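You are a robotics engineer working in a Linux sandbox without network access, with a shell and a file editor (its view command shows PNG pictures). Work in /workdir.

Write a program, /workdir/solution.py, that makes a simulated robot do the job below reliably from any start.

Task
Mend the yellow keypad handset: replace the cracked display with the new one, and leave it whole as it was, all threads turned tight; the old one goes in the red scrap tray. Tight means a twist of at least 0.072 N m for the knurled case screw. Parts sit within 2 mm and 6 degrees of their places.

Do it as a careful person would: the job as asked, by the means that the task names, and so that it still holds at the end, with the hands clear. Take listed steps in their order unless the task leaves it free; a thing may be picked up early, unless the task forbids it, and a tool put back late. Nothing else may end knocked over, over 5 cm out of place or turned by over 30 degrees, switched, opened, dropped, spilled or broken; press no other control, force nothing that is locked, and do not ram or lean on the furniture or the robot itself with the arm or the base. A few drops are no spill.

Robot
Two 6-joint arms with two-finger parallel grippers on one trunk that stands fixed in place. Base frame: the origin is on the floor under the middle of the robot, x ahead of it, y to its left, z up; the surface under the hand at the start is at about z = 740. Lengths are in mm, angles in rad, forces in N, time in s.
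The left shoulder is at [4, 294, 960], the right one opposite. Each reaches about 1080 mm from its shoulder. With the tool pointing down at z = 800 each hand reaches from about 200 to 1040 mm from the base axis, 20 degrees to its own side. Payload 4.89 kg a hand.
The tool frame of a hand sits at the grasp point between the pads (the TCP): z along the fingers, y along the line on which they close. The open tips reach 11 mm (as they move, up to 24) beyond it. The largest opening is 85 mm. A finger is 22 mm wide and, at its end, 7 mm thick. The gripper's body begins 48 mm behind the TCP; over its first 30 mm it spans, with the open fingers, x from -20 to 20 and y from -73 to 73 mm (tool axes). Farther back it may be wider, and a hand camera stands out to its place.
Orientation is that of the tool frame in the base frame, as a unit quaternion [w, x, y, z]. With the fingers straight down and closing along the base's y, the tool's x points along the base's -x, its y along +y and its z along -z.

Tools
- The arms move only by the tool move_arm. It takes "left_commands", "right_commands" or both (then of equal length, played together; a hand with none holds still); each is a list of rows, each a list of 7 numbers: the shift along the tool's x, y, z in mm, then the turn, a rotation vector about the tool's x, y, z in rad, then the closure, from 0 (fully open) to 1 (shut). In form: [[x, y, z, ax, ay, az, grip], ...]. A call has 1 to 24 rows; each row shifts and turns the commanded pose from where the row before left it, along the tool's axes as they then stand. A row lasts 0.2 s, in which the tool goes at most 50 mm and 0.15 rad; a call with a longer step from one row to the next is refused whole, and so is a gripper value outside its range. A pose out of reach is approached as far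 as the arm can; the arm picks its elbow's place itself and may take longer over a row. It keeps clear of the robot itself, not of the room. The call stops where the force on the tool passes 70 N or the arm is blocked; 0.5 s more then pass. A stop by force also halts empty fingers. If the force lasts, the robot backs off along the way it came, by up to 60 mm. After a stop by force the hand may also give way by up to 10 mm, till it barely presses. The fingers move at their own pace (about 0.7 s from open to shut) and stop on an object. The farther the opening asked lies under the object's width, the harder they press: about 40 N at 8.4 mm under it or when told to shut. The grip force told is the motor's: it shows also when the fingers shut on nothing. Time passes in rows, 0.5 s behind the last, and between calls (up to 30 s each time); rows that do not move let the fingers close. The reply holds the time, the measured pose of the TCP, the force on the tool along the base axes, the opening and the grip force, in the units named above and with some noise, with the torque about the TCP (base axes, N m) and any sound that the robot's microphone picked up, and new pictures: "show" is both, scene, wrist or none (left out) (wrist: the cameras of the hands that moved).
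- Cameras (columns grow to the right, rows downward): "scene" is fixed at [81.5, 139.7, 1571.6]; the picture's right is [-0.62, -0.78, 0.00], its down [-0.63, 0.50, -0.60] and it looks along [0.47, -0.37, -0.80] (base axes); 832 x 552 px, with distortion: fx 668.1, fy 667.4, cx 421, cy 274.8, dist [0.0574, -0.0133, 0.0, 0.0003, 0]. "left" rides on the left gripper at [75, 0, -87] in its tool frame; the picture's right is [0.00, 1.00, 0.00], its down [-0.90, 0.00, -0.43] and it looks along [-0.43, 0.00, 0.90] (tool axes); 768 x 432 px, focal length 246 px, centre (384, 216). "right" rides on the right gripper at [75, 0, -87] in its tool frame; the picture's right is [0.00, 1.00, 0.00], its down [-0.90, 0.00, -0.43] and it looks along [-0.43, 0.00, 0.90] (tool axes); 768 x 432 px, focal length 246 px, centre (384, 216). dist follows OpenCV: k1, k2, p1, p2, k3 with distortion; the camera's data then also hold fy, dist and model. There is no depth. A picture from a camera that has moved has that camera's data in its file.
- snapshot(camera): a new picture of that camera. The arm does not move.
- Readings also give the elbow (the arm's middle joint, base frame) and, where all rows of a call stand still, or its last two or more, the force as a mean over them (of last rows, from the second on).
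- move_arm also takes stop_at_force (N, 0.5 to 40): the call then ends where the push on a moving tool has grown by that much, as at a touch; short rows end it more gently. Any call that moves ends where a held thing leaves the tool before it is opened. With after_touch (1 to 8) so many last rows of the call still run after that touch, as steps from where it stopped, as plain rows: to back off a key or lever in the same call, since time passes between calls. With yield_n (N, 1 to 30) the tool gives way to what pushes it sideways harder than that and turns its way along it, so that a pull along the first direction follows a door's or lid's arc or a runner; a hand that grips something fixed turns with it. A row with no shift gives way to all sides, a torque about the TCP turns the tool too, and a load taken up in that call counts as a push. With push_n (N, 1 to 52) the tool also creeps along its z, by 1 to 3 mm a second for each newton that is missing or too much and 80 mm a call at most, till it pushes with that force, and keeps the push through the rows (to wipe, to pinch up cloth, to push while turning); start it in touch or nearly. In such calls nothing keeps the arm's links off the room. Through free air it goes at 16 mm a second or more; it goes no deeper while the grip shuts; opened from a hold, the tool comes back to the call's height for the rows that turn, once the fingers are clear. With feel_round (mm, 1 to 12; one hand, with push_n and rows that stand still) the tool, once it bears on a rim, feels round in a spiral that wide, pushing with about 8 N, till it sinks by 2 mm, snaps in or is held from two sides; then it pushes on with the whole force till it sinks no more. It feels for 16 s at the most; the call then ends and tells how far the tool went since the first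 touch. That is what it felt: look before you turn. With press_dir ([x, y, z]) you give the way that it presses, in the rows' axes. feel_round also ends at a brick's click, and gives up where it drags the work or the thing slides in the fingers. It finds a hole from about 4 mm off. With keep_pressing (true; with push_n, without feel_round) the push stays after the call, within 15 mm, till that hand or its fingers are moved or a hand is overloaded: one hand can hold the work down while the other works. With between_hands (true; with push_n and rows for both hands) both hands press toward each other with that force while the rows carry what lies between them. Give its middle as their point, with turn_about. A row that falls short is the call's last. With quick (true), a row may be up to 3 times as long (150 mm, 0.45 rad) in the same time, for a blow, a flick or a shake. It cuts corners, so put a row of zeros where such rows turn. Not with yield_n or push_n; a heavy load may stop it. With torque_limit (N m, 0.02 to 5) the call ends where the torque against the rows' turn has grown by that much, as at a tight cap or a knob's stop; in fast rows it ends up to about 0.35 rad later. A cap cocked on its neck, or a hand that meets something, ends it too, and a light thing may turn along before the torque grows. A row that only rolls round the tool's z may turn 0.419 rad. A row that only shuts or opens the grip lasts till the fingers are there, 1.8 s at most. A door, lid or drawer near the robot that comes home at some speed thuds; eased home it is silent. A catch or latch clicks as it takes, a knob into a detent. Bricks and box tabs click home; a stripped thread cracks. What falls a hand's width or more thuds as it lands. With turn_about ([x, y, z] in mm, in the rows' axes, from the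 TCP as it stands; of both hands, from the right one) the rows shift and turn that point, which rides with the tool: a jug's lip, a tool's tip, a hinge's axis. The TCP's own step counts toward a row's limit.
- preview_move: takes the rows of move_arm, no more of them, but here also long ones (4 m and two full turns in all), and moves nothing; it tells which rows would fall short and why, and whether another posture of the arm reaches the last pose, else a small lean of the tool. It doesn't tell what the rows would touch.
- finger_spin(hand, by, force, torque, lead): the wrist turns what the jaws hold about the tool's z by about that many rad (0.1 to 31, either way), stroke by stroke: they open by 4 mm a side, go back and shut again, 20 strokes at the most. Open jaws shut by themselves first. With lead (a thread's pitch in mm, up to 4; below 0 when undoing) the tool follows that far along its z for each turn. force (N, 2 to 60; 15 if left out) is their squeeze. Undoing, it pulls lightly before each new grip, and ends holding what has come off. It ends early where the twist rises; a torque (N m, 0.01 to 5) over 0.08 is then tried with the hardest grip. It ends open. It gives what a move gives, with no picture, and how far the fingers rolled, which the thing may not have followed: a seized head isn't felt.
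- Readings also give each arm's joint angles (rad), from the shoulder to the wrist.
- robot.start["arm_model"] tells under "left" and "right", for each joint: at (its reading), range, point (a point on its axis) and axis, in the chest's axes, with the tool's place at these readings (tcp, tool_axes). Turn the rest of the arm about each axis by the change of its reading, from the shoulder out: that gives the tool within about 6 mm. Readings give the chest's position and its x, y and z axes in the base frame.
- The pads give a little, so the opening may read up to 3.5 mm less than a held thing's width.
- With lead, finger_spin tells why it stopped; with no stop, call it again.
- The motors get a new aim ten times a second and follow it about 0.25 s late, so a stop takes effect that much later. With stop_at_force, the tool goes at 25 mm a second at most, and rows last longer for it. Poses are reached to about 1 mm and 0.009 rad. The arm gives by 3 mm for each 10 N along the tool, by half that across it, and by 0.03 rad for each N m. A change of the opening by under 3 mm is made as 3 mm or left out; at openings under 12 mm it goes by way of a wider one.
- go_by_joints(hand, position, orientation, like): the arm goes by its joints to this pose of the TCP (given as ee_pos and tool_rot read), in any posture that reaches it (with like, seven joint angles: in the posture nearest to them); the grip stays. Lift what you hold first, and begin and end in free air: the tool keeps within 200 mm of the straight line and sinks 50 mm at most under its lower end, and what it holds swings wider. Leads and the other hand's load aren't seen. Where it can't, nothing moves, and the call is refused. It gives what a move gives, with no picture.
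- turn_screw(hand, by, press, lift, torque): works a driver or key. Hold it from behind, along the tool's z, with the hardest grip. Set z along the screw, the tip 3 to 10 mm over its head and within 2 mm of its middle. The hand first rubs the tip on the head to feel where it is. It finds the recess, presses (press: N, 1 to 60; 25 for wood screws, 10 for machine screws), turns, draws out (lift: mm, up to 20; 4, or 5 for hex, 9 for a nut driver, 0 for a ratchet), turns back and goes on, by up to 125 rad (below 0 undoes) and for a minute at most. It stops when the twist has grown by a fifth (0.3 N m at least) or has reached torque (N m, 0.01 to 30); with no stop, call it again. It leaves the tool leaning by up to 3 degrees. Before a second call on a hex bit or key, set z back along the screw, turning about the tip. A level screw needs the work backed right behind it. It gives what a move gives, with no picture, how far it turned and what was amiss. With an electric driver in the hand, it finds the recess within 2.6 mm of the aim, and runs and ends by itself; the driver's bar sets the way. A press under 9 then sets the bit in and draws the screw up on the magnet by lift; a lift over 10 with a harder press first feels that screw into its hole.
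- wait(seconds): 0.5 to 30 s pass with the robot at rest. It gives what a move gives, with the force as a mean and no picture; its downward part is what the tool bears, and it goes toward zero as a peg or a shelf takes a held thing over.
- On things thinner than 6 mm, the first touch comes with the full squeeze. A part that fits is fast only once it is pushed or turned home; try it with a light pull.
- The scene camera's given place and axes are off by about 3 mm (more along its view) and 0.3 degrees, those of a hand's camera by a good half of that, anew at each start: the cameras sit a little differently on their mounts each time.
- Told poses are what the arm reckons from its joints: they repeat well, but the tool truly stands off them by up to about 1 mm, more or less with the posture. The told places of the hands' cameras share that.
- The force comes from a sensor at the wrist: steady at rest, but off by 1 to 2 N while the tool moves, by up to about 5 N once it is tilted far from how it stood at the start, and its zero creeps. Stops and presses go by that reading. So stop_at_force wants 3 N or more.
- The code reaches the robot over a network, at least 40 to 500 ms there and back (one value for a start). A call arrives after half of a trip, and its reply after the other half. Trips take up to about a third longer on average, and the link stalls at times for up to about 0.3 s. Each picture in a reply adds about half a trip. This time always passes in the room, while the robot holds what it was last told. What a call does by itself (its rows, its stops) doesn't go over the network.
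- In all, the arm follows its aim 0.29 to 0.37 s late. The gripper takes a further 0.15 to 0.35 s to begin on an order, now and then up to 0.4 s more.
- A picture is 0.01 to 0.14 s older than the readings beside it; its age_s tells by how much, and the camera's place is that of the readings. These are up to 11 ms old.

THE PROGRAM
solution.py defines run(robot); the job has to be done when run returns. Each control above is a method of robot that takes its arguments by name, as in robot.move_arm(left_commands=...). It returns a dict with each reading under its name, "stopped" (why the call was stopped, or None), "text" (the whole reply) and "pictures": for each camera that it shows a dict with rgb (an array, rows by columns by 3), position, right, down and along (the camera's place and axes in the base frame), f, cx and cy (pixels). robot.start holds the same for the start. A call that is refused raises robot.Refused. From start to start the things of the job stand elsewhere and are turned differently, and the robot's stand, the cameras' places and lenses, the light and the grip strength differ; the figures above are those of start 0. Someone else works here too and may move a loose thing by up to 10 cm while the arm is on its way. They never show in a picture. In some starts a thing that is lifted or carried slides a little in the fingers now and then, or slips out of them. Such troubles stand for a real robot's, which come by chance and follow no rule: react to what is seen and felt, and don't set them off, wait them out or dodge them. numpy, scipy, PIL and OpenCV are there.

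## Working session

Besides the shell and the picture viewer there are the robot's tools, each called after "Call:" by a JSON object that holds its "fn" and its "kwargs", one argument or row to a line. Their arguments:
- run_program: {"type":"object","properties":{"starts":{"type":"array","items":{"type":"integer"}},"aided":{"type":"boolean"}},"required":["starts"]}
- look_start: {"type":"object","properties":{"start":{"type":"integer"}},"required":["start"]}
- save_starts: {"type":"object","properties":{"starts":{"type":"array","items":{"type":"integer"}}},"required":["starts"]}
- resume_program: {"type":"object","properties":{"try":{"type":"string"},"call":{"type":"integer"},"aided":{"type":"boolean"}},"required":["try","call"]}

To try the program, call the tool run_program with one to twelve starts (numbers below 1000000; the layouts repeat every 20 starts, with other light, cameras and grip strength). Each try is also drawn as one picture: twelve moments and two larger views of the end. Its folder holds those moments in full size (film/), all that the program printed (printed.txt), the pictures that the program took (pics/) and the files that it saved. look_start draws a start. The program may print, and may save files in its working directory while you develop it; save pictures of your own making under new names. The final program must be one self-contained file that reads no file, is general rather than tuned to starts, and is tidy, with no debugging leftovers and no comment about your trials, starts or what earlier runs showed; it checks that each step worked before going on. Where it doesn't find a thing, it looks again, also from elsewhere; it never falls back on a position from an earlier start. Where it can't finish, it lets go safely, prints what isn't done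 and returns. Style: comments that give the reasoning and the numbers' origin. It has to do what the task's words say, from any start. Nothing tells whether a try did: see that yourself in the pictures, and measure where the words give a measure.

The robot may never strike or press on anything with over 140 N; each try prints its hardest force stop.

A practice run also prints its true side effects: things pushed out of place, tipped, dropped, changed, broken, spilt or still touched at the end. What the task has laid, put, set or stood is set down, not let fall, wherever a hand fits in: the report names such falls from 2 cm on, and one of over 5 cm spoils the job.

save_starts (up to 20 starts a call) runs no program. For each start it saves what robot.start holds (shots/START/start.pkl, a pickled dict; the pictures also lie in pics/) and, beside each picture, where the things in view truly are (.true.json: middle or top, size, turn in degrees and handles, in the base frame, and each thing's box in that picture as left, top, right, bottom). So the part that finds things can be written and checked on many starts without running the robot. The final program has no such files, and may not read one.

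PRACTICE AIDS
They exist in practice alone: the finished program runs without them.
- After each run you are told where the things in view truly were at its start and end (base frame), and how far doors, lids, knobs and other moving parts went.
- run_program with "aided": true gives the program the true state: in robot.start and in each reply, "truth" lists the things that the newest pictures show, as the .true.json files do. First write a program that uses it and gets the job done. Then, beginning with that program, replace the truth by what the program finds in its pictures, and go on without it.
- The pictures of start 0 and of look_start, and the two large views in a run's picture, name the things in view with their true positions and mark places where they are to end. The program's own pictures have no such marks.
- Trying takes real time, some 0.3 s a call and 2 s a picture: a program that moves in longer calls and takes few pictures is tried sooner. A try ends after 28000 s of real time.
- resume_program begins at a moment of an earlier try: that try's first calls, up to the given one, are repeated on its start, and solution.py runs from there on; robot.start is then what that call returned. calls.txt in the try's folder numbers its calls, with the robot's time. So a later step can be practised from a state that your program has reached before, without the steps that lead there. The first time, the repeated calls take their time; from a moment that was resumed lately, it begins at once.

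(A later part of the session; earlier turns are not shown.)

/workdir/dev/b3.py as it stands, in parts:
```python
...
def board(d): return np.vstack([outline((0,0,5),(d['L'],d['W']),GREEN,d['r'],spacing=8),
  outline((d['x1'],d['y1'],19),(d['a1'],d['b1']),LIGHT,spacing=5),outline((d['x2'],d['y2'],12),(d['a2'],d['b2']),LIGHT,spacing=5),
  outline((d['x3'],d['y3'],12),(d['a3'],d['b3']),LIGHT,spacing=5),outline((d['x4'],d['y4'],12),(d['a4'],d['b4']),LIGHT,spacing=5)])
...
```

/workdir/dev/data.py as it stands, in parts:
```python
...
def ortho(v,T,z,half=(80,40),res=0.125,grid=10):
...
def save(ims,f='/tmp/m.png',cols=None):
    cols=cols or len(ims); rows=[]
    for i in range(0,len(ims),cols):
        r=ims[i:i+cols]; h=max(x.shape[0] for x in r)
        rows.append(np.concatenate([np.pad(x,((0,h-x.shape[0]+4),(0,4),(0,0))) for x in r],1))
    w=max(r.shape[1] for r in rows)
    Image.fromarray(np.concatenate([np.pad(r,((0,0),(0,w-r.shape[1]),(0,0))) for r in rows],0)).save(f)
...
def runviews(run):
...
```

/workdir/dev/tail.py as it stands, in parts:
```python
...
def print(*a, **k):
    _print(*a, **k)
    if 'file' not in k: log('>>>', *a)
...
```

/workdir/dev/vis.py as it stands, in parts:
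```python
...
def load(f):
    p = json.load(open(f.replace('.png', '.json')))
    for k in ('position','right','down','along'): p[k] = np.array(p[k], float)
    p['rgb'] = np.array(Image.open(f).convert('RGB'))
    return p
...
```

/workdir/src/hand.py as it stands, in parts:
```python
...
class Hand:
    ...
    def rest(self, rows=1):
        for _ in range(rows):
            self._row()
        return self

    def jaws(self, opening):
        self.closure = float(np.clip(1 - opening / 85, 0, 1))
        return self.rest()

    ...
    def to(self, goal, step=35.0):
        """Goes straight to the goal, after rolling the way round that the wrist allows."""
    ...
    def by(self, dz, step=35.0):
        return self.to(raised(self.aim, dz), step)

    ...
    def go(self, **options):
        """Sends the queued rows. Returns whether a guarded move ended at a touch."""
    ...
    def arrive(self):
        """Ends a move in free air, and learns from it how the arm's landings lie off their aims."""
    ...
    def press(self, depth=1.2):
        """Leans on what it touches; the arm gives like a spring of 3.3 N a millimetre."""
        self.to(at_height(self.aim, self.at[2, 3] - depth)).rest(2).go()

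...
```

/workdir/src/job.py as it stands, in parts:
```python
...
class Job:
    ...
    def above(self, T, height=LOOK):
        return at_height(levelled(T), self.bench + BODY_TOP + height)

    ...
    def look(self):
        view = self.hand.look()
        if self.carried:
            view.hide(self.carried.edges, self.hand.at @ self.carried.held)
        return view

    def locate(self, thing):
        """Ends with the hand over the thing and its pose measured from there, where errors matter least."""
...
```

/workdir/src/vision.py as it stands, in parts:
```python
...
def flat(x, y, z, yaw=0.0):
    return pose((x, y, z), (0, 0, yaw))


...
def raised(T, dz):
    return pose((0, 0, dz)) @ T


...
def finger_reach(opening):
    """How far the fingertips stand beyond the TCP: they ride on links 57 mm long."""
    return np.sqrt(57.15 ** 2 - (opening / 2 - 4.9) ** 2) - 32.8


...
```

```bash
cd /workdir && cat src/vision.py && cat dev/tail.py dev/mkdev.py dev/data.py
```

```text
import cv2
import numpy as np
from scipy.spatial.transform import Rotation


# --------------------------------------------------------------------------- poses

def pose(xyz=(0, 0, 0), turn=(0, 0, 0)):
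    """4 x 4 pose from a place and a rotation vector."""
    T = np.eye(4)
    T[:3, :3] = Rotation.from_rotvec(turn).as_matrix()
    T[:3, 3] = xyz
    return T


def flat(x, y, z, yaw=0.0):
    return pose((x, y, z), (0, 0, yaw))


def inv(T):
    return np.linalg.inv(T)


def apply(T, points):
    return np.asarray(points, float) @ T[:3, :3].T + T[:3, 3]


def twist(T):
    """Shift and rotation vector of a pose, as six numbers."""
    return np.r_[T[:3, 3], Rotation.from_matrix(T[:3, :3]).as_rotvec()]


def yaw_of(T):
    return float(np.arctan2(T[1, 0], T[0, 0]))


def tilt_of(T):
    return float(np.arccos(np.clip(T[2, 2], -1, 1)))


def levelled(T):
    return flat(*T[:3, 3], yaw_of(T))


def raised(T, dz):
    return pose((0, 0, dz)) @ T


def at_height(T, z):
    return raised(T, z - T[2, 3])


def apart(A, B):
    """The distance between two poses, seen from above."""
    return float(np.linalg.norm(A[:2, 3] - B[:2, 3]))


def wrap(angle):
    return (angle + np.pi) % (2 * np.pi) - np.pi


def finger_reach(opening):
    """How far the fingertips stand beyond the TCP: they ride on links 57 mm long."""
    return np.sqrt(57.15 ** 2 - (opening / 2 - 4.9) ** 2) - 32.8


# --------------------------------------------------------------------------- edge models

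# Colour differences (weights of R, G, B) that rise across an edge from outside to inside.
LIGHT = np.array([1, 1, 1]) / 3
YELLOW = np.array([0.5, 0.5, -1])
GREEN = np.array([-1.0, 1, 0])
RED = np.array([1, -0.5, -0.5])
ORANGE = np.array([1.0, 0, -1])
PALE = np.array([1.0, 0, 0])  # white on the blue cradle
WHITE = np.array([0, 0, 1.0]) # white on the beige bench
ANY = np.zeros(3)             # for outlines whose background varies: any change of colour counts


def outline(centre, size, colour, radius=0.0, wall=0.0, hole=False, spacing=2.0):
    """Edge samples round a level, rounded rectangle (a circle where the radius is half the size).

    A row holds the point, the outward normal in the plane, the colour weights and the height of the
    side wall below the point. Where that wall faces the camera, its foot is the edge that shows.
    """
    a, b = size[0] / 2 - radius, size[1] / 2 - radius
    samples = []
    for k, (far, half) in enumerate(((a, b), (b, a), (a, b), (b, a))):
        out = np.array([np.cos(k * np.pi / 2), np.sin(k * np.pi / 2)])
        along = np.array([-out[1], out[0]])
        usable = half - (0 if radius else min(1.0, half / 2))   # blur rounds sharp corners off
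        count = int(np.ceil(2 * usable / spacing))
        for s in (np.arange(count) + 0.5) / max(count, 1) * 2 - 1:
            samples.append(((far + radius) * out + s * usable * along, out))
        count = int(np.ceil(radius * np.pi / 2 / spacing))
        for t in (np.arange(count) + 0.5) / max(count, 1) * np.pi / 2:
            normal = np.cos(t) * out + np.sin(t) * along
            samples.append((far * out + half * along + radius * normal, normal))
    sign = -1 if hole else 1
    return np.array([[centre[0] + p[0], centre[1] + p[1], centre[2], *(sign * n), *colour, wall]
                     for p, n in samples])


def disc(centre, diameter, colour, wall=0.0, hole=False, spacing=1.5):
    return outline(centre, (diameter, diameter), colour, diameter / 2, wall, hole, spacing)


def shifted(edges, xyz):
    edges = edges.copy()
    edges[:, :3] += xyz
    return edges


def edge_points(edges, T, eye):
    """The samples as seen from the eye: points in the part's frame, and normals in the base frame."""
    points = edges[:, :3].copy()
    normals = np.c_[edges[:, 3:5], np.zeros(len(edges))] @ T[:3, :3].T
    facing = np.sum((eye - apply(T, points)) * normals, 1) > 0
    points[facing, 2] -= edges[facing, 8]
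    return points, normals


# --------------------------------------------------------------------------- pictures

GAMMA = 2.0


class View:
    """A picture of the hand camera, with the camera's pose and the part of it that the gripper hides."""

    def __init__(self, picture, tool, opening, mount):
        self.told = np.eye(4)
        axes = np.column_stack([picture[k] for k in ('right', 'down', 'along')])
        self.told[:3, :3] = Rotation.from_matrix(axes).as_matrix()
        self.told[:3, 3] = picture['position']
        self.camera = self.told @ mount
        self.tool = tool
        self.focal = np.array([picture['f'], picture.get('fy', picture['f'])])
        self.centre = np.array([picture['cx'], picture['cy']]) - 0.5
        rgb = picture['rgb'].astype(np.float32)
        self.free = self._free_of_gripper(rgb.shape[:2], opening)
        # Contrast thresholds are given for a picture whose bright quarter begins at 1.
        rgb /= max(np.percentile(rgb[self.free > 0].mean(1), 75), 1.0)
        self.rgb = cv2.GaussianBlur(rgb, (0, 0), 0.6)
        # The lens blurs light, not pixel values: in those, bright things look bigger than they are.
        self.light = cv2.GaussianBlur(rgb ** GAMMA, (0, 0), 0.6)

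    def project(self, points, camera=None):
        local = apply(inv(self.camera if camera is None else camera), points)
        return self.centre + self.focal * local[..., :2] / np.maximum(local[..., 2:], 1.0)

    def sample(self, image, pixels):
        pixels = pixels.astype(np.float32)
        return cv2.remap(image, pixels[..., 0], pixels[..., 1], cv2.INTER_LINEAR, borderValue=0)

    def _free_of_gripper(self, shape, opening):
        free = np.full(shape, 1, np.uint8)
        tip, inner = finger_reach(opening), opening / 2
        for side in (-1, 1):
            pad = [(x, y, z) for x in (-11, 11) for y in (inner, inner + 7.5) for z in (tip, tip - 38)]
            links = [(x, y, z) for x in (-14, 14) for y, z in
                     ((inner + 5, tip - 45), (inner + 26, tip - 43))]
            links += [(x, y, -62) for x in (-20, 20) for y in (16, 66)]
            for box in (pad, links):
                pixels = self.project(apply(self.tool, np.array(box) * (1, side, 1)))
                cv2.fillConvexPoly(free, cv2.convexHull(np.round(pixels).astype(np.int32)), 0)
        palm = [(x, y, z) for x in (-20, 20) for y in (-30, 30) for z in (-57, -70)]
        pixels = self.project(apply(self.tool, palm))
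        cv2.fillConvexPoly(free, cv2.convexHull(np.round(pixels).astype(np.int32)), 0)
        # The margin covers the error of the camera's told mount.
        return cv2.erode(free, np.ones((9, 9), np.uint8), borderValue=0).astype(np.float32)

    def hide(self, edges, T):
        """Leaves out of account what a thing covers, so that its edges aren't taken for another's."""
        feet = edges[:, :3] * (1, 1, 0)
        pixels = self.project(apply(T, np.vstack([edges[:, :3], feet])))
        hull = cv2.convexHull(np.round(pixels).astype(np.int32))
        cv2.fillConvexPoly(self.free, hull, 0)
        cv2.polylines(self.free, [hull], True, 0, 5)

    def in_sight(self, edges, T):
        """The share of the samples that the picture would show."""
        return self.sample(self.free, self.project(apply(T, edges[:, :3]))[None]).mean()

    def find_edges(self, edges, T, reach):
        """Looks across each sample for its edge, up to reach pixels either way.

        Returns the samples in sight: their points, the edge's normal and place in the picture, and
        whether one was found.
        """
        points, normals = edge_points(edges, T, self.camera[:3, 3])
        world = apply(T, points)
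        at = self.project(world)
        tangent = self.project(world + 0.1 * np.cross(T[:3, 2], normals)) - at
        tangent /= np.linalg.norm(tangent, axis=1, keepdims=True) + 1e-9
        across = np.c_[tangent[:, 1], -tangent[:, 0]]
        across *= np.sign(np.sum(across * (self.project(world + 0.1 * normals) - at), 1))[:, None]
        seen = self.sample(self.free, at[None])[0] > 0.99
        offsets = np.arange(-reach - 1.5, reach + 1.51, 0.5)
        line = at[:, None] + offsets[None, :, None] * across[:, None]

        def steps(image):
            profile = sum(self.sample(image, line + s * tangent[:, None]) for s in (-1, 0, 1)) / 3
            change, colours = profile[:, :-4] - profile[:, 4:], edges[:, 5:8]
            return np.where(colours.any(1)[:, None], np.einsum('nkc,nc->nk', change, colours),
                            np.sqrt(np.mean(change ** 2, 2)))

        step, contrast = steps(self.light), steps(self.rgb)[:, 1:-1]
        left, mid, right = step[:, :-2], step[:, 1:-1], step[:, 2:]
        offsets = offsets[3:-3]
        # Of the peaks, a near one is preferred unless a far one is much stronger.
        worth = np.where((mid >= left) & (mid > right) & (contrast > 0.03),
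                         np.sqrt(np.abs(contrast)) / (1 + (offsets / reach) ** 2), 0)
        rows, best = np.arange(len(at)), worth.argmax(1)
        left, mid, right = left[rows, best], mid[rows, best], right[rows, best]
        found = worth[rows, best] > 0
        fine = np.where(found, 0.25 * (right - left) / np.maximum(2 * mid - left - right, 1e-6), 0)
        place = at + (offsets[best] + fine)[:, None] * across
        return points[seen], across[seen], place[seen], found[seen]

    def fit(self, edges, T, spread, reaches=(4, 2.5, 1.5, 1.5)):
        """Refines a part's pose by its edges. Spread: how far each of the six numbers may be off.

        Returns the pose and the share of the samples in sight that lie on an edge.
        """
        start, change = T, np.zeros(6)
        for reach in reaches:
            points, across, place, found = self.find_edges(edges, T, reach)
            if found.sum() < 6:
                return T, 0.0

            def misses(c):
                at = self.project(apply(start @ pose(c[:3], c[3:]), points[found]))
                return np.sum((at - place[found]) * across[found], 1)

            change = robust_solve(misses, change, spread, reach)
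            T = start @ pose(change[:3], change[3:])
        return T, np.sum(np.abs(misses(change)) < 0.7) / max(len(points), 0.3 * len(edges))

    def search(self, edges, centre, reach, yaws, cell):
        """The level pose within reach of the centre (and at its height) that suits the edges best."""
        cells = int(np.ceil(reach / cell))
        margin = int(np.ceil(np.hypot(edges[:, 0], edges[:, 1]).max() / cell)) + 1
        axis = np.arange(-cells - margin, cells + margin + 1) * cell
        grid = np.stack([*np.meshgrid(axis, axis, indexing='ij'), np.zeros((len(axis),) * 2)], -1) + centre
        blur = max(0.5, 0.5 * cell * self.focal[0] / np.linalg.norm(self.camera[:3, 3] - centre))
        smooth = cv2.GaussianBlur(self.rgb, (0, 0), blur)
        maps = {}

        def slopes(height, colour):
            """Unit gradients of a top view at that height, as complex numbers; faint ones count for less."""
            if (height, colour) not in maps:
                pixels = self.project(grid + (0, 0, height))
                gx, gy = np.gradient(cv2.GaussianBlur(self.sample(smooth, pixels), (0, 0), 0.8), axis=(0, 1))
                slope = gx + 1j * gy
                # Squaring doubles the angle, which drops an edge's sign.
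                slope = slope @ np.float32(colour) if any(colour) else np.mean(slope ** 2, 2)
                faint = 0.02 if any(colour) else 0.02 ** 2
                maps[height, colour] = slope * (self.sample(self.free, pixels) > 0.99) / (np.abs(slope) + faint)
            return maps[height, colour]

        best, size = (-np.inf, None), 2 * cells + 1
        for yaw in yaws:
            T = flat(*centre, yaw)
            points, normals = edge_points(edges, T, self.camera[:3, 3])
            corners = np.round((apply(T, points) - centre)[:, :2] / cell).astype(int) + margin
            score = np.zeros((size, size), np.float32)
            for (i, j), point, normal, edge in zip(corners, points, normals, edges):
                inward = complex(-normal[0], normal[1]) ** (1 if edge[5:8].any() else 2)
                score += (inward * slopes(point[2], tuple(edge[5:8]))[i:i + size, j:j + size]).real
            i, j = np.unravel_index(score.argmax(), score.shape)
            if score[i, j] > best[0]:
                best = score[i, j], flat(*(centre + np.array([i - cells, j - cells, 0]) * cell), yaw)
        return best[1], best[0] / len(edges)


def robust_solve(misses, start, spread, reach):
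    """Least squares on misses in pixels, with outliers faded out and each unknown held near zero."""
    x, spread = np.array(start, float), np.array(spread, float)
    for scale in np.geomspace(max(reach, 0.5), max(reach / 4, 0.4), 4):
        now = misses(x)
        slope = np.column_stack([(misses(x + 1e-3 * d) - now) / 1e-3 for d in np.diag(spread)])
        # Neighbouring samples err alike, so each counts as good to a pixel only.
        weight = 1 / (1 + (now / scale) ** 2) ** 2
        normal = slope.T @ (weight[:, None] * slope) + np.eye(len(x))
        x -= spread * np.linalg.solve(normal, slope.T @ (weight * now) + x / spread)
    return x


def calibrate(views, edges, T, height_spread):
    """The error of the camera's mount and the pose of a level thing, from views of it from all round.

    The thing stays put while the camera's error turns with the hand, which tells the two apart.
    """
    start, mount, x = T, np.eye(4), np.zeros(12)
    spread = [1.5, 1.5, 2.5, 0.004, 0.004, 0.004, 3, 3, height_spread, 0.002, 0.002, 0.03]
    for reach in (7, 5, 3, 1.5, 1.5):
        for view in views:
            view.camera = view.told @ mount
        sightings = [view.find_edges(edges, T, reach) for view in views]

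        def misses(c):
            thing, fix = start @ pose(c[6:9], c[9:]), pose(c[:3], c[3:6])
            return np.concatenate([np.sum((view.project(apply(thing, points), view.told @ fix) - place)
                                          * across, 1)[found]
                                   for view, (points, across, place, found) in zip(views, sightings)])

        x = robust_solve(misses, x, spread, reach)
        mount, T = pose(x[:3], x[3:6]), start @ pose(x[6:9], x[9:])
    return mount, T, np.sum(np.abs(misses(x)) < 0.7) / sum(len(s[0]) for s in sightings)
# ---- development logging
import pickle, time, traceback, inspect
np.set_printoptions(suppress=True, precision=2, linewidth=220)
RESUME = None
_log = open('debug.txt', 'w')
def log(*a):
    print(*a, file=_log, flush=True)
def p6(T):
    t = twist(T); return '[%.2f %.2f %.2f | %.0f %.0f %.0f]' % (*t[:3], *(t[3:] * 1000))
def who():
    return '<'.join(f.function for f in inspect.stack(0)[2:7] if f.function not in ('go', '_go', '_fit', 'wrapped', 'call', 'run', '<module>', '_run', 'arrive', '_look'))
class Spy:
    def __init__(s, robot):
        s.robot, s.start, s.Refused, s.n = robot, robot.start, robot.Refused, (RESUME[1] if RESUME else 0)
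    def move_arm(s, **k):
        r = s.robot.move_arm(**k); s.n += 1
        notes = [l for l in r['text'].split('\n') if l and not l.startswith(('left_', 'right_', 'chest', 'time_s', 'right joints', 'left joints'))]
        side = 'right' if 'right_commands' in k else 'left'
        w, x, y, z = r[side + '_tool_rot']; T = pose(r[side + '_ee_pos'], Rotation.from_quat([x, y, z, w]).as_rotvec()) @ FLIP
        log(f"#{s.n} t={r['time_s']} {who()} n={len(k[side + '_commands'])} {p6(T)} F={r.get(side + '_mean force', r[side + '_force'])} Tz={r[side + '_ft_torque'][2]} w={r[side + '_width']} ff={r[side + '_finger_force']} q7={r[side + '_joint angles'][6]} {[n[:110] for n in notes] or ''}")
        return r
    def snapshot(s, **k):
        r = s.robot.snapshot(**k); s.n += 1
        log(f"#{s.n} PIC {who()}")
        if r.get('truth'):
            log('      truth:', '; '.join(f"{t['name'][-12:]} {t['centre'][0]:.0f},{t['centre'][1]:.0f},{(t.get('foot_top_z') or [0])[0]:.0f} y{t['yaw'] + 90:.0f} t{t.get('tilt')}" for t in r['truth'] if 'centre' in t and any(n in t['name'] for n in ('display', 'cover', 'screw', 'keypad', 'earpiece', 'body', 'tray', 'spares'))))
        return r
_names = {len(v): k for k, v in list(globals().items()) if k.endswith('_EDGES')}
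_fit0 = View.fit
def _fit(s, edges, T, spread, *a, **k):
    R, q = _fit0(s, edges, T, spread, *a, **k)
    log(f"      fit {_names.get(len(edges), len(edges))} {[n for n in ('LEVEL', 'SEATED', 'LOOSE', 'IN_PADS') if globals()[n] is spread]} {p6(R)} q={q:.2f} d={p6(inv(T) @ R)}")
    return R, q
View.fit = _fit
_cal0 = calibrate
def calibrate(*a):
    m, T, q = _cal0(*a); log('      calibrate mount', p6(m), 'at', p6(T), 'q=%.2f' % q); return m, T, q
_print = print
def print(*a, **k):
    _print(*a, **k)
    if 'file' not in k: log('>>>', *a)
_steps0 = Job.steps
def _state(job):
    things = {t.name: t for t in [*vars(job).values(), *job.screws] if isinstance(t, Thing)}
    return things
def _steps(job):
    out = []
    for i, (name, f) in enumerate(_steps0(job)):
        def wrapped(f=f, i=i):
            h = job.hand
            if h.rows: h.go()
            st = dict(step=i, bench=job.bench, mount=h.mount, aim=h.aim, closure=h.closure, things={n: (t.at, t.edges) for n, t in _state(job).items()})
            pickle.dump(st, open(f'state_{job.robot.n}.pkl', 'wb')); log(f'==== step {i} at call {job.robot.n}')
            f()
        out.append((name, wrapped))
    if RESUME:
        st = pickle.loads(STATE); h = job.hand
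        job.bench, h.mount, h.aim, h.closure = st['bench'], st['mount'], st['aim'], st['closure']
        for n, t in _state(job).items():
            t.at = st['things'][n][0]
        job.handset.edges = {2: COVER_EDGES, 3: COVER_EDGES, 4: BODY_EDGES, 5: BODY_EDGES, 6: BODY_EDGES, 7: SHELL_EDGES, 8: COVER_EDGES}.get(st['step'], job.handset.edges)
        out = out[st['step']:RESUME[2]]
    return out
Job.steps = _steps
_run = run
def run(robot):
    try: _run(Spy(robot))
    except Exception: log(traceback.format_exc()); raise
"""python dev/mkdev.py [run call [laststep]] [extra.py]"""
import sys,subprocess,glob,pickle
a=sys.argv[1:]; extra=[x for x in a if x.endswith('.py')]; a=[x for x in a if not x.endswith('.py')]
t=open('/workdir/dev/tail.py').read()
if a:
    f=glob.glob(f'/workdir/runs/{int(a[0]):03d}_*/**/state_{a[1]}.pkl',recursive=True)[0]
    t=t.replace('RESUME = None',f'RESUME = ({a[0]}, {a[1]}, {a[2] if len(a)>2 else None})\nSTATE = {open(f,"rb").read()!r}')
open('/tmp/tail.py','w').write(t)
subprocess.run(['python','dev/mk.py','src/vision.py','src/models.py','src/hand.py','src/job.py','/tmp/tail.py',*extra],cwd='/workdir')
import sys, json, glob, re, numpy as np, cv2
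from PIL import Image
sys.path.insert(0,'/workdir/src')
from vision import *
MNT=np.eye(4); MNT[:3,:3]=Rotation.from_matrix(np.array([[0,1,0],[-0.903,0,-0.43],[-0.43,0,0.903]]).T).as_matrix(); MNT[:3,3]=[75.3,0,-88.1]
def loadpic(f):
    p=json.load(open(f.replace('.png','.json'))); p['rgb']=np.array(Image.open(f).convert('RGB')); return p
def view(f, w=85, mount=np.eye(4)):
    p=loadpic(f); T=np.eye(4); T[:3,:3]=np.column_stack([p[k] for k in ('right','down','along')]); T[:3,3]=p['position']
    v=View(p, T@inv(MNT), w, mount); v.raw=p['rgb']; return v
def draw(v, items, s=3, reach=1.5, mask=True, pad=25, full=False):
    im=cv2.resize(v.raw,None,fx=s,fy=s,interpolation=cv2.INTER_CUBIC)
    if mask:
        cs,_=cv2.findContours(cv2.resize(v.free.astype(np.uint8),None,fx=s,fy=s,interpolation=0),cv2.RETR_LIST,cv2.CHAIN_APPROX_NONE); cv2.drawContours(im,cs,-1,(255,0,255),1)
    A=[]
    for e,T in items:
        pts,ac,pl,fo=v.find_edges(e,T,reach)
        if not len(pts): continue
        at=v.project(apply(T,pts)); A.append(at); m=np.sum((at-pl)*ac,1)
        for a,f,mm in zip(at,fo,m):
            cv2.circle(im,tuple(np.round(((a+0.5)*s-0.5)*16).astype(int)),20,(0,255,0) if f and abs(mm)<0.7 else (255,0,0),-1,cv2.LINE_AA,4)
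    if A and not full:
        A=np.vstack(A); lo=np.maximum(A.min(0)-pad,0).astype(int)*s; hi=(A.max(0)+pad).astype(int)*s
        im=im[lo[1]:hi[1],lo[0]:hi[0]]
    return im
def ortho(v,T,z,half=(80,40),res=0.125,grid=10):
    u=np.arange(half[0],-half[0]-1e-6,-res); w=np.arange(half[1],-half[1]-1e-6,-res)
    U,V=np.meshgrid(u,w,indexing='ij'); px=v.project(apply(T,np.stack([U,V,np.full_like(U,z)],-1))).astype(np.float32)
    im=cv2.remap(v.raw,px[...,0],px[...,1],cv2.INTER_CUBIC); ov=im.copy()
    for a in np.arange(-(half[0]//grid)*grid,half[0]+1,grid):
        r=int(round((half[0]-a)/res)); cv2.line(ov,(0,r),(im.shape[1],r),(255,0,255),1); cv2.putText(im,str(int(a)),(2,r-2),0,0.4,(0,255,255),1)
    for a in np.arange(-(half[1]//grid)*grid,half[1]+1,grid):
        r=int(round((half[1]-a)/res)); cv2.line(ov,(r,0),(r,im.shape[0]),(255,0,255),1); cv2.putText(im,str(int(a)),(r+2,12),0,0.4,(0,255,255),1)
    return cv2.addWeighted(im,0.7,ov,0.3,0)
def save(ims,f='/tmp/m.png',cols=None):
    cols=cols or len(ims); rows=[]
    for i in range(0,len(ims),cols):
        r=ims[i:i+cols]; h=max(x.shape[0] for x in r)
        rows.append(np.concatenate([np.pad(x,((0,h-x.shape[0]+4),(0,4),(0,0))) for x in r],1))
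    w=max(r.shape[1] for r in rows)
    Image.fromarray(np.concatenate([np.pad(r,((0,0),(0,w-r.shape[1]),(0,0))) for r in rows],0)).save(f)
def P(run,n): return glob.glob(f'/workdir/runs/{run:03d}_*/pics/{n:03d}_right.png')[0]
import pickle
def runviews(run):
    d=glob.glob(f'/workdir/runs/{run:03d}_*')[0]
    pics=sorted(f for f in glob.glob(d+'/pics/*_right.png') if not f.endswith('000_right.png'))
    pics.sort(key=lambda f:int(f.split('/')[-1].split('_')[0]))
    st=sorted(glob.glob(d+'/state_*.pkl'),key=lambda f:int(f.split('_')[-1][:-4]))
    mount=pickle.load(open(st[-1],'rb'))['mount']
    out={}; w=85; L=open(d+'/debug.txt').read().split('\n'); rows=[]
    for i,l in enumerate(L):
        m=re.search(r' w=([\d.]+)',l)
        if m: w=float(m.group(1))
        m=re.match(r'#(\d+) PIC (.*)',l)
        if m: rows.append((int(m.group(1)),m.group(2),w,L[i+1] if 'truth' in L[i+1] else ''))
    for (n,who,w,t),f in zip(rows,pics[len(pics)-len(rows):]):
        out[n]=(lambda f=f,w=w: view(f,w,mount)); out[n].who=who; out[n].truth=t; out[n].file=f
    return out
```

```bash
cd /workdir && ls runs/012_start22 runs/012_start22/pics | head -80; grep -n "==== step" runs/012_start22/debug.txt; awk '/==== step 5/,0' runs/012_start22/debug.txt | cut -c1-260 | head -70
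```

```text
runs/012_start22:
calls.txt
debug.txt
film
film.png
pics
printed.txt
solution.py
state_101.pkl
state_19.pkl
state_63.pkl
state_87.pkl

runs/012_start22/pics:
028_right.json
028_right.png
050_right.json
050_right.png
056_right.json
056_right.png
058_right.json
058_right.png
080_right.json
080_right.png
085_right.json
085_right.png
088_right.json
088_right.png
093_right.json
093_right.png
099_right.json
099_right.png
102_right.json
102_right.png
107_right.json
107_right.png
113_right.json
113_right.png
115_right.json
115_right.png
121_right.json
121_right.png
123_right.json
123_right.png
129_right.json
129_right.png
131_right.json
131_right.png
136_right.json
136_right.png
142_right.json
142_right.png
148_right.json
148_right.png
153_right.json
153_right.png
1:==== step 2 at call 19
59:==== step 3 at call 63
105:==== step 4 at call 87
138:==== step 5 at call 101
==== step 5 at call 101
#102 t=232.2 locate<pick<move n=14 [560.50 -122.90 811.80 | -2 0 34] F=[-0.1, -0.3, -0.2] Tz=0.0 w=55.7 ff=0.1 q7=0.271 
#103 PIC look<look<locate<pick<move
      truth: new display 560,-123,752 y2 t0; lay retainer 733,-106,752 y2 t0; keypad 705,-107,757 y2 t0;  front cover 711,-7,749 y2 t0; d case screw 585,-430,746 y57 t0; d case screw 586,-391,746 y59 t0; cked display 725,-438,744 y0 t0; spares board 658,-59,74
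      fit DISPLAY_EDGES ['LEVEL'] [560.03 -123.31 752.07 | -0 -0 37] q=0.99 d=[0.11 -0.01 0.01 | -0 -0 -0]
      fit DISPLAY_EDGES ['LEVEL'] [560.20 -123.32 752.07 | 0 0 -3107] q=0.52 d=[-0.17 0.02 0.00 | -0 0 -2]
      fit DISPLAY_EDGES ['LOOSE'] [560.26 -123.31 751.97 | 10 6 -3106] q=0.55 d=[-0.07 -0.00 -0.10 | -4 7 1]
#104 t=233.7 pick<move<fit_new_display n=3 [560.50 -122.80 783.90 | -2 2 38] F=[-0.2, 0.5, 0.5] Tz=0.0 w=55.7 ff=0.1 q7=0.264 
#105 t=234.9 lower<pick<move<fit_new_display n=3 [560.80 -123.00 776.20 | -2 0 38] F=[-0.3, 0.7, 0.4] Tz=0.0 w=55.7 ff=0.1 q7=0.264 
#106 t=236.4 pick<move<fit_new_display n=1 [560.70 -122.80 775.90 | 0 0 38] F=[-0.16, 0.74, 0.99] Tz=0.01 w=35.6 ff=0.7 q7=0.264 
>>> new display: the fingers missed the new display
#107 t=239.1 locate<pick<move n=7 [560.10 -123.40 812.10 | -2 0 38] F=[0.0, 0.3, -0.4] Tz=-0.02 w=55.7 ff=0.0 q7=0.264 
#108 PIC look<look<locate<pick<move
      truth: new display 560,-119,752 y3 t0; lay retainer 733,-106,752 y2 t0; keypad 705,-107,757 y2 t0;  front cover 711,-7,749 y2 t0; d case screw 585,-430,746 y57 t0; d case screw 586,-391,746 y59 t0; cked display 725,-438,744 y0 t0; spares board 658,-59,74
      fit DISPLAY_EDGES ['LEVEL'] [560.28 -122.24 752.07 | -0 -0 39] q=0.76 d=[0.29 1.06 0.01 | 0 0 2]
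      fit DISPLAY_EDGES ['LOOSE'] [559.50 -122.40 754.19 | -1 -0 49] q=0.76 d=[-0.78 -0.13 2.12 | -1 -0 10]
      fit DISPLAY_EDGES ['LEVEL'] [560.39 -122.14 752.08 | 0 0 -3103] q=0.38 d=[-0.12 -0.10 0.00 | -0 -0 -1]
      fit DISPLAY_EDGES ['LOOSE'] [559.53 -122.37 754.03 | -19 16 -3093] q=0.41 d=[0.87 0.20 1.96 | -11 -12 10]
#109 t=240.6 pick<move<fit_new_display n=3 [560.20 -121.70 783.80 | -2 -0 40] F=[0.0, 0.5, 1.0] Tz=0.01 w=55.7 ff=0.1 q7=0.265 
#110 t=241.9 lower<pick<move<fit_new_display n=3 [560.70 -121.90 775.70 | 0 -0 40] F=[0.1, 0.5, -0.2] Tz=0.0 w=55.7 ff=0.0 q7=0.265 
#111 t=244.3 pick<move<fit_new_display n=1 [560.20 -122.40 776.10 | 0 -2 40] F=[0.0, 0.78, 0.66] Tz=-0.02 w=36.3 ff=0.2 q7=0.264 
>>> new display: the fingers missed the new display
#112 t=246.8 locate<pick<move n=7 [560.20 -121.90 811.80 | 2 -4 40] F=[-0.14, 0.52, -0.5] Tz=-0.04 w=55.7 ff=0.0 q7=0.264 
#113 PIC look<look<locate<pick<move
      truth: new display 559,-116,752 y3 t0; lay retainer 733,-106,752 y2 t0; keypad 705,-108,757 y2 t0;  front cover 711,-8,749 y2 t0; d case screw 585,-430,746 y57 t0; d case screw 586,-391,746 y59 t0; cked display 725,-438,744 y0 t0; spares board 658,-59,74
      fit DISPLAY_EDGES ['LEVEL'] [559.67 -120.20 752.07 | -0 -0 50] q=0.71 d=[-0.53 2.06 0.00 | -0 -0 11]
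      fit DISPLAY_EDGES ['LOOSE'] [558.10 -119.71 755.13 | -3 33 55] q=0.87 d=[-1.54 0.57 3.05 | -3 33 5]
      fit DISPLAY_EDGES ['LEVEL'] [558.18 -119.71 755.13 | -50 -5 -3086] q=0.50 d=[-0.09 0.01 0.00 | 0 -0 1]
      fit DISPLAY_EDGES ['LOOSE'] [557.93 -119.76 755.57 | -64 -8 -3085] q=0.47 d=[0.27 0.03 0.43 | 1 -9 0]
#114 t=248.3 pick<move<fit_new_display n=3 [558.90 -119.20 786.30 | -4 32 50] F=[-0.4, 0.3, 0.7] Tz=0.01 w=55.7 ff=0.0 q7=0.257 
#115 t=249.6 lower<pick<move<fit_new_display n=3 [559.10 -119.70 778.90 | -4 30 52] F=[0.2, 0.4, 0.6] Tz=-0.01 w=55.7 ff=0.0 q7=0.257 
#116 t=250.9 pick<move<fit_new_display n=1 [559.10 -119.70 778.90 | -4 30 52] F=[0.06, 0.32, 0.53] Tz=-0.01 w=35.6 ff=0.0 q7=0.257 
>>> new display: the fingers missed the new display
#117 t=253.4 locate<pick<move n=7 [558.60 -119.50 812.40 | 2 -2 52] F=[0.0, 0.2, -0.2] Tz=-0.01 w=55.7 ff=0.1 q7=0.258 
#118 PIC look<look<locate<pick<move
      truth: new display 559,-116,752 y3 t0; lay retainer 733,-106,752 y2 t0; keypad 705,-108,757 y2 t0;  front cover 711,-8,749 y2 t0; d case screw 585,-430,746 y57 t0; d case screw 586,-391,746 y59 t0; cked display 725,-438,744 y0 t0; spares board 658,-59,74
      fit DISPLAY_EDGES ['LEVEL'] [558.07 -119.74 755.13 | -3 33 58] q=0.79 d=[-0.03 -0.03 0.00 | -0 -0 2]
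      fit DISPLAY_EDGES ['LOOSE'] [557.82 -119.86 755.95 | 23 29 65] q=0.74 d=[-0.29 -0.11 0.81 | 27 -4 8]
      fit DISPLAY_EDGES ['LEVEL'] [558.11 -119.76 755.13 | -50 -5 -3082] q=0.40 d=[-0.04 0.02 -0.00 | 0 -0 2]
      fit DISPLAY_EDGES ['LOOSE'] [558.12 -119.78 755.32 | -43 11 -3081] q=0.39 d=[-0.01 0.02 0.19 | -10 5 1]
#119 t=254.9 pick<move<fit_new_display n=3 [559.60 -119.20 786.90 | -8 34 56] F=[-0.2, 0.4, 0.7] Tz=0.0 w=55.7 ff=0.0 q7=0.253 
#120 t=256.2 lower<pick<move<fit_new_display n=3 [558.70 -119.80 779.00 | -8 32 56] F=[0.2, 0.4, 0.8] Tz=-0.01 w=55.7 ff=0.0 q7=0.251 
#121 t=257.6 pick<move<fit_new_display n=1 [558.70 -119.80 779.10 | -6 32 56] F=[0.13, 0.29, 0.82] Tz=-0.02 w=35.6 ff=0.1 q7=0.251 
>>> new display: the fingers missed the new display
#122 t=260.1 locate<pick<move n=7 [558.20 -119.80 812.20 | -4 -0 56] F=[0.1, 0.5, -0.7] Tz=-0.01 w=55.7 ff=0.1 q7=0.255 
#123 PIC look<look<locate<pick<move
      truth: new display 559,-116,752 y3 t0; lay retainer 733,-106,752 y2 t0; keypad 705,-108,757 y2 t0;  front cover 711,-8,749 y2 t0; d case screw 585,-430,746 y57 t0; d case screw 586,-391,746 y59 t0; cked display 725,-438,744 y0 t0; spares board 658,-59,74
      fit DISPLAY_EDGES ['LEVEL'] [558.04 -119.81 755.13 | -4 33 51] q=0.81 d=[-0.03 -0.07 -0.00 | 0 0 -6]
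      fit DISPLAY_EDGES ['LEVEL'] [558.06 -119.82 755.12 | -50 -5 -3091] q=0.44 d=[-0.02 0.01 -0.00 | -0 -0 -1]
      fit DISPLAY_EDGES ['LOOSE'] [558.48 -119.71 754.32 | -36 -2 -3090] q=0.45 d=[-0.45 -0.10 -0.79 | -2 9 1]
#124 t=261.7 pick<move<fit_new_display n=3 [558.70 -119.60 786.90 | -4 34 50] F=[0.2, 0.6, 0.3] Tz=0.0 w=55.7 ff=0.0 q7=0.258 
#125 t=262.9 lower<pick<move<fit_new_display n=3 [559.00 -119.70 778.80 | -4 32 50] F=[-0.3, 0.1, 1.2] Tz=0.0 w=55.7 ff=0.0 q7=0.257 
#126 t=264.4 pick<move<fit_new_display n=1 [559.00 -119.70 778.80 | -4 32 50] F=[-0.24, 0.2, 0.91] Tz=0.0 w=35.6 ff=0.1 q7=0.257 
>>> new display: the fingers missed the new display
>>> stopped: the new display would not go to its place. Not done: fit the new display; put back retainer, keypad and earpiece; put back the cover; turn the case screws tight
#127 t=266.9 withdraw n=9 [558.40 -119.70 940.10 | -4 32 50] F=[0.2, 0.3, -0.4] Tz=-0.03 w=35.6 ff=0.1 q7=0.258 
```

```bash
cd /workdir && cat > /tmp/a.py <<'E'
import sys; sys.path.insert(0,'dev')
from data import *
from models import *
V=runviews(12)
ims=[]
for n in (103,108,113):
    v=V[n](); ims.append(ortho(v,flat(560,-121,752,0.037),4,half=(35,35),res=0.125))
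save(ims)
E
python /tmp/a.py; python - <<'E'
import json,glob
f=sorted(glob.glob('/workdir/shots/2/pics/*true.json'))
print(f)
for x in json.load(open(f[-1])) if isinstance(json.load(open(f[-1])),list) else json.load(open(f[-1])).get('things',[]): print(x)
E
grep -n "take_out\|scrap_old" runs/012_start22/debug.txt | grep -v PIC | cut -c1-220 | tail -22
```

```text
['/workdir/shots/2/pics/000_left.true.json', '/workdir/shots/2/pics/000_right.true.json', '/workdir/shots/2/pics/000_scene.true.json']
{'name': 'new display', 'centre': [560.0, -123.0, 754.0], 'size': [44.0, 46.0, 4.0], 'yaw': -88.0, 'tilt': 0, 'foot_top_z': [752.0, 756.0], 'box': [370, 316, 399, 345]}
{'name': 'display retainer', 'centre': [685.0, -260.0, 765.0], 'size': [50.0, 106.0, 6.0], 'yaw': -90.0, 'tilt': 0, 'foot_top_z': [762.0, 768.0], 'box': [431, 230, 454, 248]}
{'name': 'keypad', 'centre': [657.0, -260.0, 771.0], 'size': [42.0, 42.0, 7.0], 'yaw': -90.0, 'tilt': 0, 'foot_top_z': [767.0, 774.0], 'box': [435, 254, 459, 277]}
{'name': 'yellow front cover', 'centre': [685.0, -260.0, 768.0], 'size': [58.0, 136.0, 11.0], 'yaw': -90.0, 'tilt': 0, 'foot_top_z': [762.0, 773.0], 'box': [423, 216, 466, 288]}
{'name': 'knurled case screw', 'centre': [624.0, -260.0, 774.0], 'size': [14.0, 14.0, 13.0], 'yaw': -90.0, 'tilt': 0, 'foot_top_z': [768.0, 781.0], 'box': [447, 277, 455, 285]}
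{'name': 'knurled case screw', 'centre': [746.0, -260.0, 774.0], 'size': [14.0, 14.0, 13.0], 'yaw': -90.0, 'tilt': 0, 'foot_top_z': [768.0, 781.0], 'box': [435, 217, 442, 225]}
{'name': 'cracked display', 'centre': [705.0, -260.0, 764.0], 'size': [44.0, 46.0, 4.0], 'yaw': -90.0, 'tilt': 0, 'foot_top_z': [762.0, 766.0], 'box': [431, 231, 454, 252]}
{'name': 'red scrap tray', 'top': [725.0, -440.0, 744.0], 'size': [120.0, 100.0], 'yaw': -90.0}
{'name': 'screw block', 'centre': [585.0, -410.0, 746.0], 'size': [76.0, 34.0, 12.0], 'yaw': -90.0, 'tilt': 0, 'foot_top_z': [740.0, 752.0], 'box': [509, 278, 553, 303]}
{'name': 'processor shield', 'centre': [565.0, 109.0, 754.0], 'size': [12.0, 18.0, 5.0], 'yaw': -90.0, 'tilt': 0, 'foot_top_z': [752.0, 757.0]}
{'name': 'spares board', 'centre': [658.0, -59.0, 749.0], 'size': [200.0, 290.0, 19.0], 'yaw': -88.0, 'tilt': 0, 'foot_top_z': [740.0, 759.0], 'box': [282, 208, 410, 372]}
{'name': 'zoom camera', 'centre': [620.0, 109.0, 754.0], 'size': [12.0, 11.0, 5.0], 'yaw': -90.0, 'tilt': 0, 'foot_top_z': [752.0, 757.0]}
{'name': 'vibration motor', 'centre': [565.0, 161.0, 755.0], 'size': [12.0, 12.0, 6.0], 'yaw': -90.0, 'tilt': 0, 'foot_top_z': [752.0, 758.0], 'box': [228, 351, 235, 359]}
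{'name': 'wide camera', 'centre': [620.0, 161.0, 754.0], 'size': [12.0, 14.0, 5.0], 'yaw': -90.0, 'tilt': 0, 'foot_top_z': [752.0, 757.0], 'box': [226, 322, 233, 330]}
{'name': 'lens ring', 'centre': [675.0, 161.0, 754.0], 'size': [14.0, 14.0, 4.0], 'yaw': -90.0, 'tilt': 0, 'foot_top_z': [752.0, 756.0]}
{'name': 'module bracket', 'centre': [740.0, 109.0, 754.0], 'size': [18.0, 53.0, 5.0], 'yaw': -90.0, 'tilt': 0, 'foot_top_z': [752.0, 757.0]}
36:#46 t=114.7 unscrew<stow<take_out_screws n=17 [746.60 -260.80 800.10 | -0 -6 -2915] F=[0.1, 0.3, -0.2] Tz=-0.02 w=22.4 ff=0.1 q7=2.951 
37:#47 t=119.0 unscrew<stow<take_out_screws n=16 [746.50 -260.70 800.70 | 0 -0 2985] F=[-0.7, 0.5, 1.9] Tz=-0.03 w=13.6 ff=41.8 q7=-2.948 
38:#48 t=123.5 unscrew<stow<take_out_screws n=17 [746.40 -261.00 800.20 | -0 0 -2917] F=[-0.2, 0.3, -0.5] Tz=-0.01 w=22.0 ff=0.0 q7=2.953 
39:#49 t=127.8 unscrew<stow<take_out_screws n=16 [746.50 -260.80 801.20 | 0 0 2989] F=[-0.5, 0.3, 2.6] Tz=-0.03 w=13.6 ff=42.2 q7=-2.953 
40:#50 t=132.4 unscrew<stow<take_out_screws n=17 [746.90 -261.20 801.00 | 3 -0 -2915] F=[0.2, 0.3, -0.2] Tz=-0.01 w=22.0 ff=0.0 q7=2.951 
41:#51 t=136.9 unscrew<stow<take_out_screws n=16 [746.80 -260.90 801.50 | -3 0 2991] F=[-0.1, 0.8, -0.3] Tz=-0.03 w=13.6 ff=42.1 q7=-2.955 
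42:#52 t=141.4 unscrew<stow<take_out_screws n=17 [746.60 -260.80 801.80 | -0 0 -2917] F=[0.1, -0.1, -0.1] Tz=-0.01 w=22.4 ff=0.0 q7=2.953 
43:#53 t=145.7 unscrew<stow<take_out_screws n=16 [746.60 -260.80 802.30 | -3 0 2989] F=[-0.5, 1.0, 2.8] Tz=-0.04 w=13.2 ff=42.0 q7=-2.953 
44:#54 t=150.2 unscrew<stow<take_out_screws n=17 [746.40 -260.70 802.30 | -3 0 -2917] F=[-0.7, 0.4, -0.5] Tz=-0.02 w=22.4 ff=0.2 q7=2.953 
45:#55 t=154.7 unscrew<stow<take_out_screws n=16 [746.40 -261.20 802.20 | -6 0 2987] F=[0.4, 0.5, -0.3] Tz=0.0 w=13.6 ff=41.2 q7=-2.951 
46:#56 t=156.6 unscrew<stow<take_out_screws n=6 [746.80 -261.00 806.20 | -6 0 2985] F=[-0.22, 0.61, -0.3] Tz=-0.03 w=13.6 ff=41.6 q7=-2.948 
47:#57 t=161.3 enter<stow<take_out_screws n=20 [584.80 -390.90 812.20 | -2 -2 -2] F=[0.2, 0.6, -0.4] Tz=0.0 w=13.6 ff=41.9 q7=-0.201 
51:#59 t=163.3 enter<stow<take_out_screws n=5 [585.40 -390.80 786.20 | -2 -2 -2] F=[-0.1, 0.1, 0.1] Tz=-0.02 w=13.6 ff=42.1 q7=-0.201 
52:#60 t=165.7 lower<enter<stow<take_out_screws n=8 [585.50 -390.70 777.40 | -2 -2 -2] F=[0.2, 0.6, 0.1] Tz=0.0 w=13.6 ff=41.6 q7=-0.201 ['stopped in row 8 (right hand): the force on the tool changed by as much as was as
53:#61 t=167.0 press<enter<stow<take_out_screws n=3 [585.50 -390.70 777.40 | -2 -2 -2] F=[-0.39, 0.52, 2.6] Tz=-0.02 w=13.6 ff=41.8 q7=-0.201 
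54:#62 t=169.1 stow<take_out_screws n=5 [585.50 -390.80 812.00 | -2 -2 -2] F=[-0.1, 0.3, -0.3] Tz=-0.02 w=25.3 ff=0.1 q7=-0.201 
112:#90 t=212.8 pick<move<scrap_old_display n=3 [705.50 -260.80 793.70 | -4 -2 -2] F=[0.4, 0.4, 0.3] Tz=-0.01 w=55.2 ff=0.0 q7=0.04 
113:#91 t=214.1 lower<pick<move<scrap_old_display n=3 [705.50 -260.60 785.50 | -4 -2 0] F=[-0.1, 0.3, 0.3] Tz=0.01 w=55.2 ff=0.1 q7=0.04 
114:#92 t=216.0 pick<move<scrap_old_display n=1 [705.50 -260.60 785.90 | -2 -2 0] F=[-0.23, 0.3, 0.56] Tz=0.0 w=44.0 ff=40.5 q7=0.04 
128:#97 t=222.6 put<move<scrap_old_display n=5 [725.20 -440.40 771.40 | -2 -2 -6] F=[-0.1, 0.2, 0.1] Tz=0.0 w=44.0 ff=40.4 q7=-0.227 
129:#98 t=224.3 lower<put<move<scrap_old_display n=5 [725.10 -440.40 767.70 | -2 -2 -6] F=[0.0, 0.1, 0.8] Tz=0.0 w=44.0 ff=40.4 q7=-0.227 ['stopped in row 5 (right hand): the force on the tool changed by as much as was a
130:#99 t=225.6 press<put<move<scrap_old_display n=3 [725.10 -440.30 767.60 | 0 -2 -6] F=[-0.3, 0.07, 2.79] Tz=0.02 w=44.0 ff=39.8 q7=-0.227 
```

View /tmp/m.png

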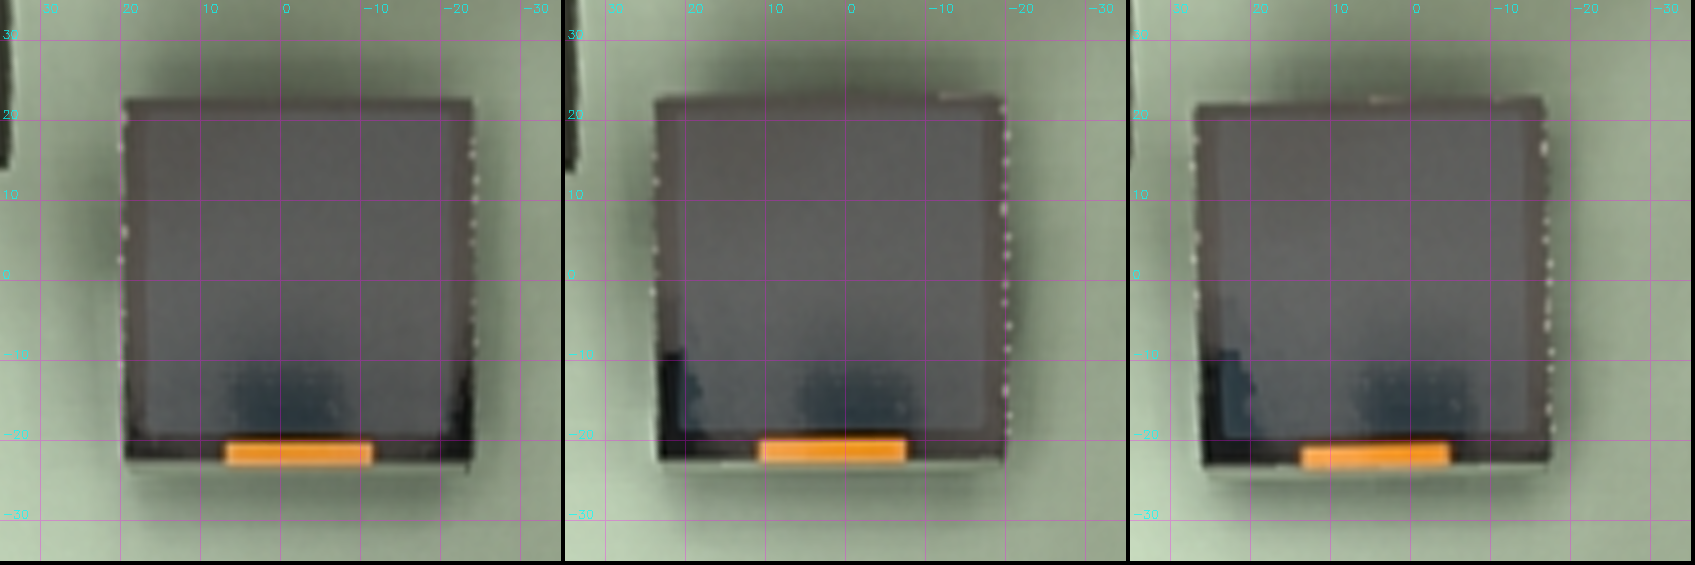

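```bash
cd /workdir && grep -n "^ *10[0-3]\b" runs/012_start22/calls.txt | cut -c1-200; head -5 runs/012_start22/calls.txt | cut -c1-200; cat > dev/x_reach.py <<'E'
def _exp(self):
    h = self.hand
    self.new.at = self.board.at @ flat(-100, -60, 12)
    h.jaws(0)
    self.locate(self.new)
    for w in (0, 14, 26, 36):
        spot = self.new.at @ flat(0, 0, 4)
        h.jaws(w).to(raised(spot, finger_reach(w) + 6)).arrive()
        t = h.by(-10, 1.0).go(stop_at_force=3.0)
        h.press()
        print('w', w, h.opening, 'touch', t, 'tcp-top %.2f' % (h.at[2, 3] - 756), 'formula %.2f' % finger_reach(w), 'F', h.force)
        h.by(8).go()
    h.to(self.above(h.aim)).arrive()
    for w in (44, 56, 70):
        spot = self.board.at @ flat(-20, 10, 5)
        h.jaws(w).to(self.above(spot)).to(raised(spot, finger_reach(w) + 6)).arrive()
        t = h.by(-10, 1.0).go(stop_at_force=3.0)
        h.press()
        print('board w', w, h.opening, 'touch', t, 'tcp-top %.2f' % (h.at[2, 3] - 745), 'formula %.2f' % finger_reach(w), 'F', h.force)
        h.by(8).go()
    h.jaws(0).to(raised(spot, finger_reach(0) + 6)).arrive()
    t = h.by(-10, 1.0).go(stop_at_force=3.0)
    h.press()
    print('board w', 0, h.opening, 'touch', t, 'tcp-top %.2f' % (h.at[2, 3] - 745), 'formula %.2f' % finger_reach(0), 'F', h.force)
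    h.to(self.above(h.aim)).jaws(55).arrive()
    self.locate(self.new)
    goal = self.new.at @ self.new.grip
    h.to(goal, 8).arrive(); h.look()
    for w in (48, 44, 40, 35.5):
        h.jaws(w).rest(2).go(); print(w, h.opening, h.at[2, 3], h.force); h.look()
    h.jaws(55).to(self.above(h.aim)).arrive(); h.look()
Job.fit_new_display = _exp
E
python dev/mkdev.py 12 101 6 dev/x_reach.py
```

```text
100:100 228.5 s move_arm
101:101 228.6 s snapshot
102:102 232.2 s move_arm
103:103 232.3 s snapshot
1 2.7 s move_arm
2 5.2 s move_arm
3 5.3 s snapshot
4 10.9 s move_arm
5 11.0 s snapshot
```

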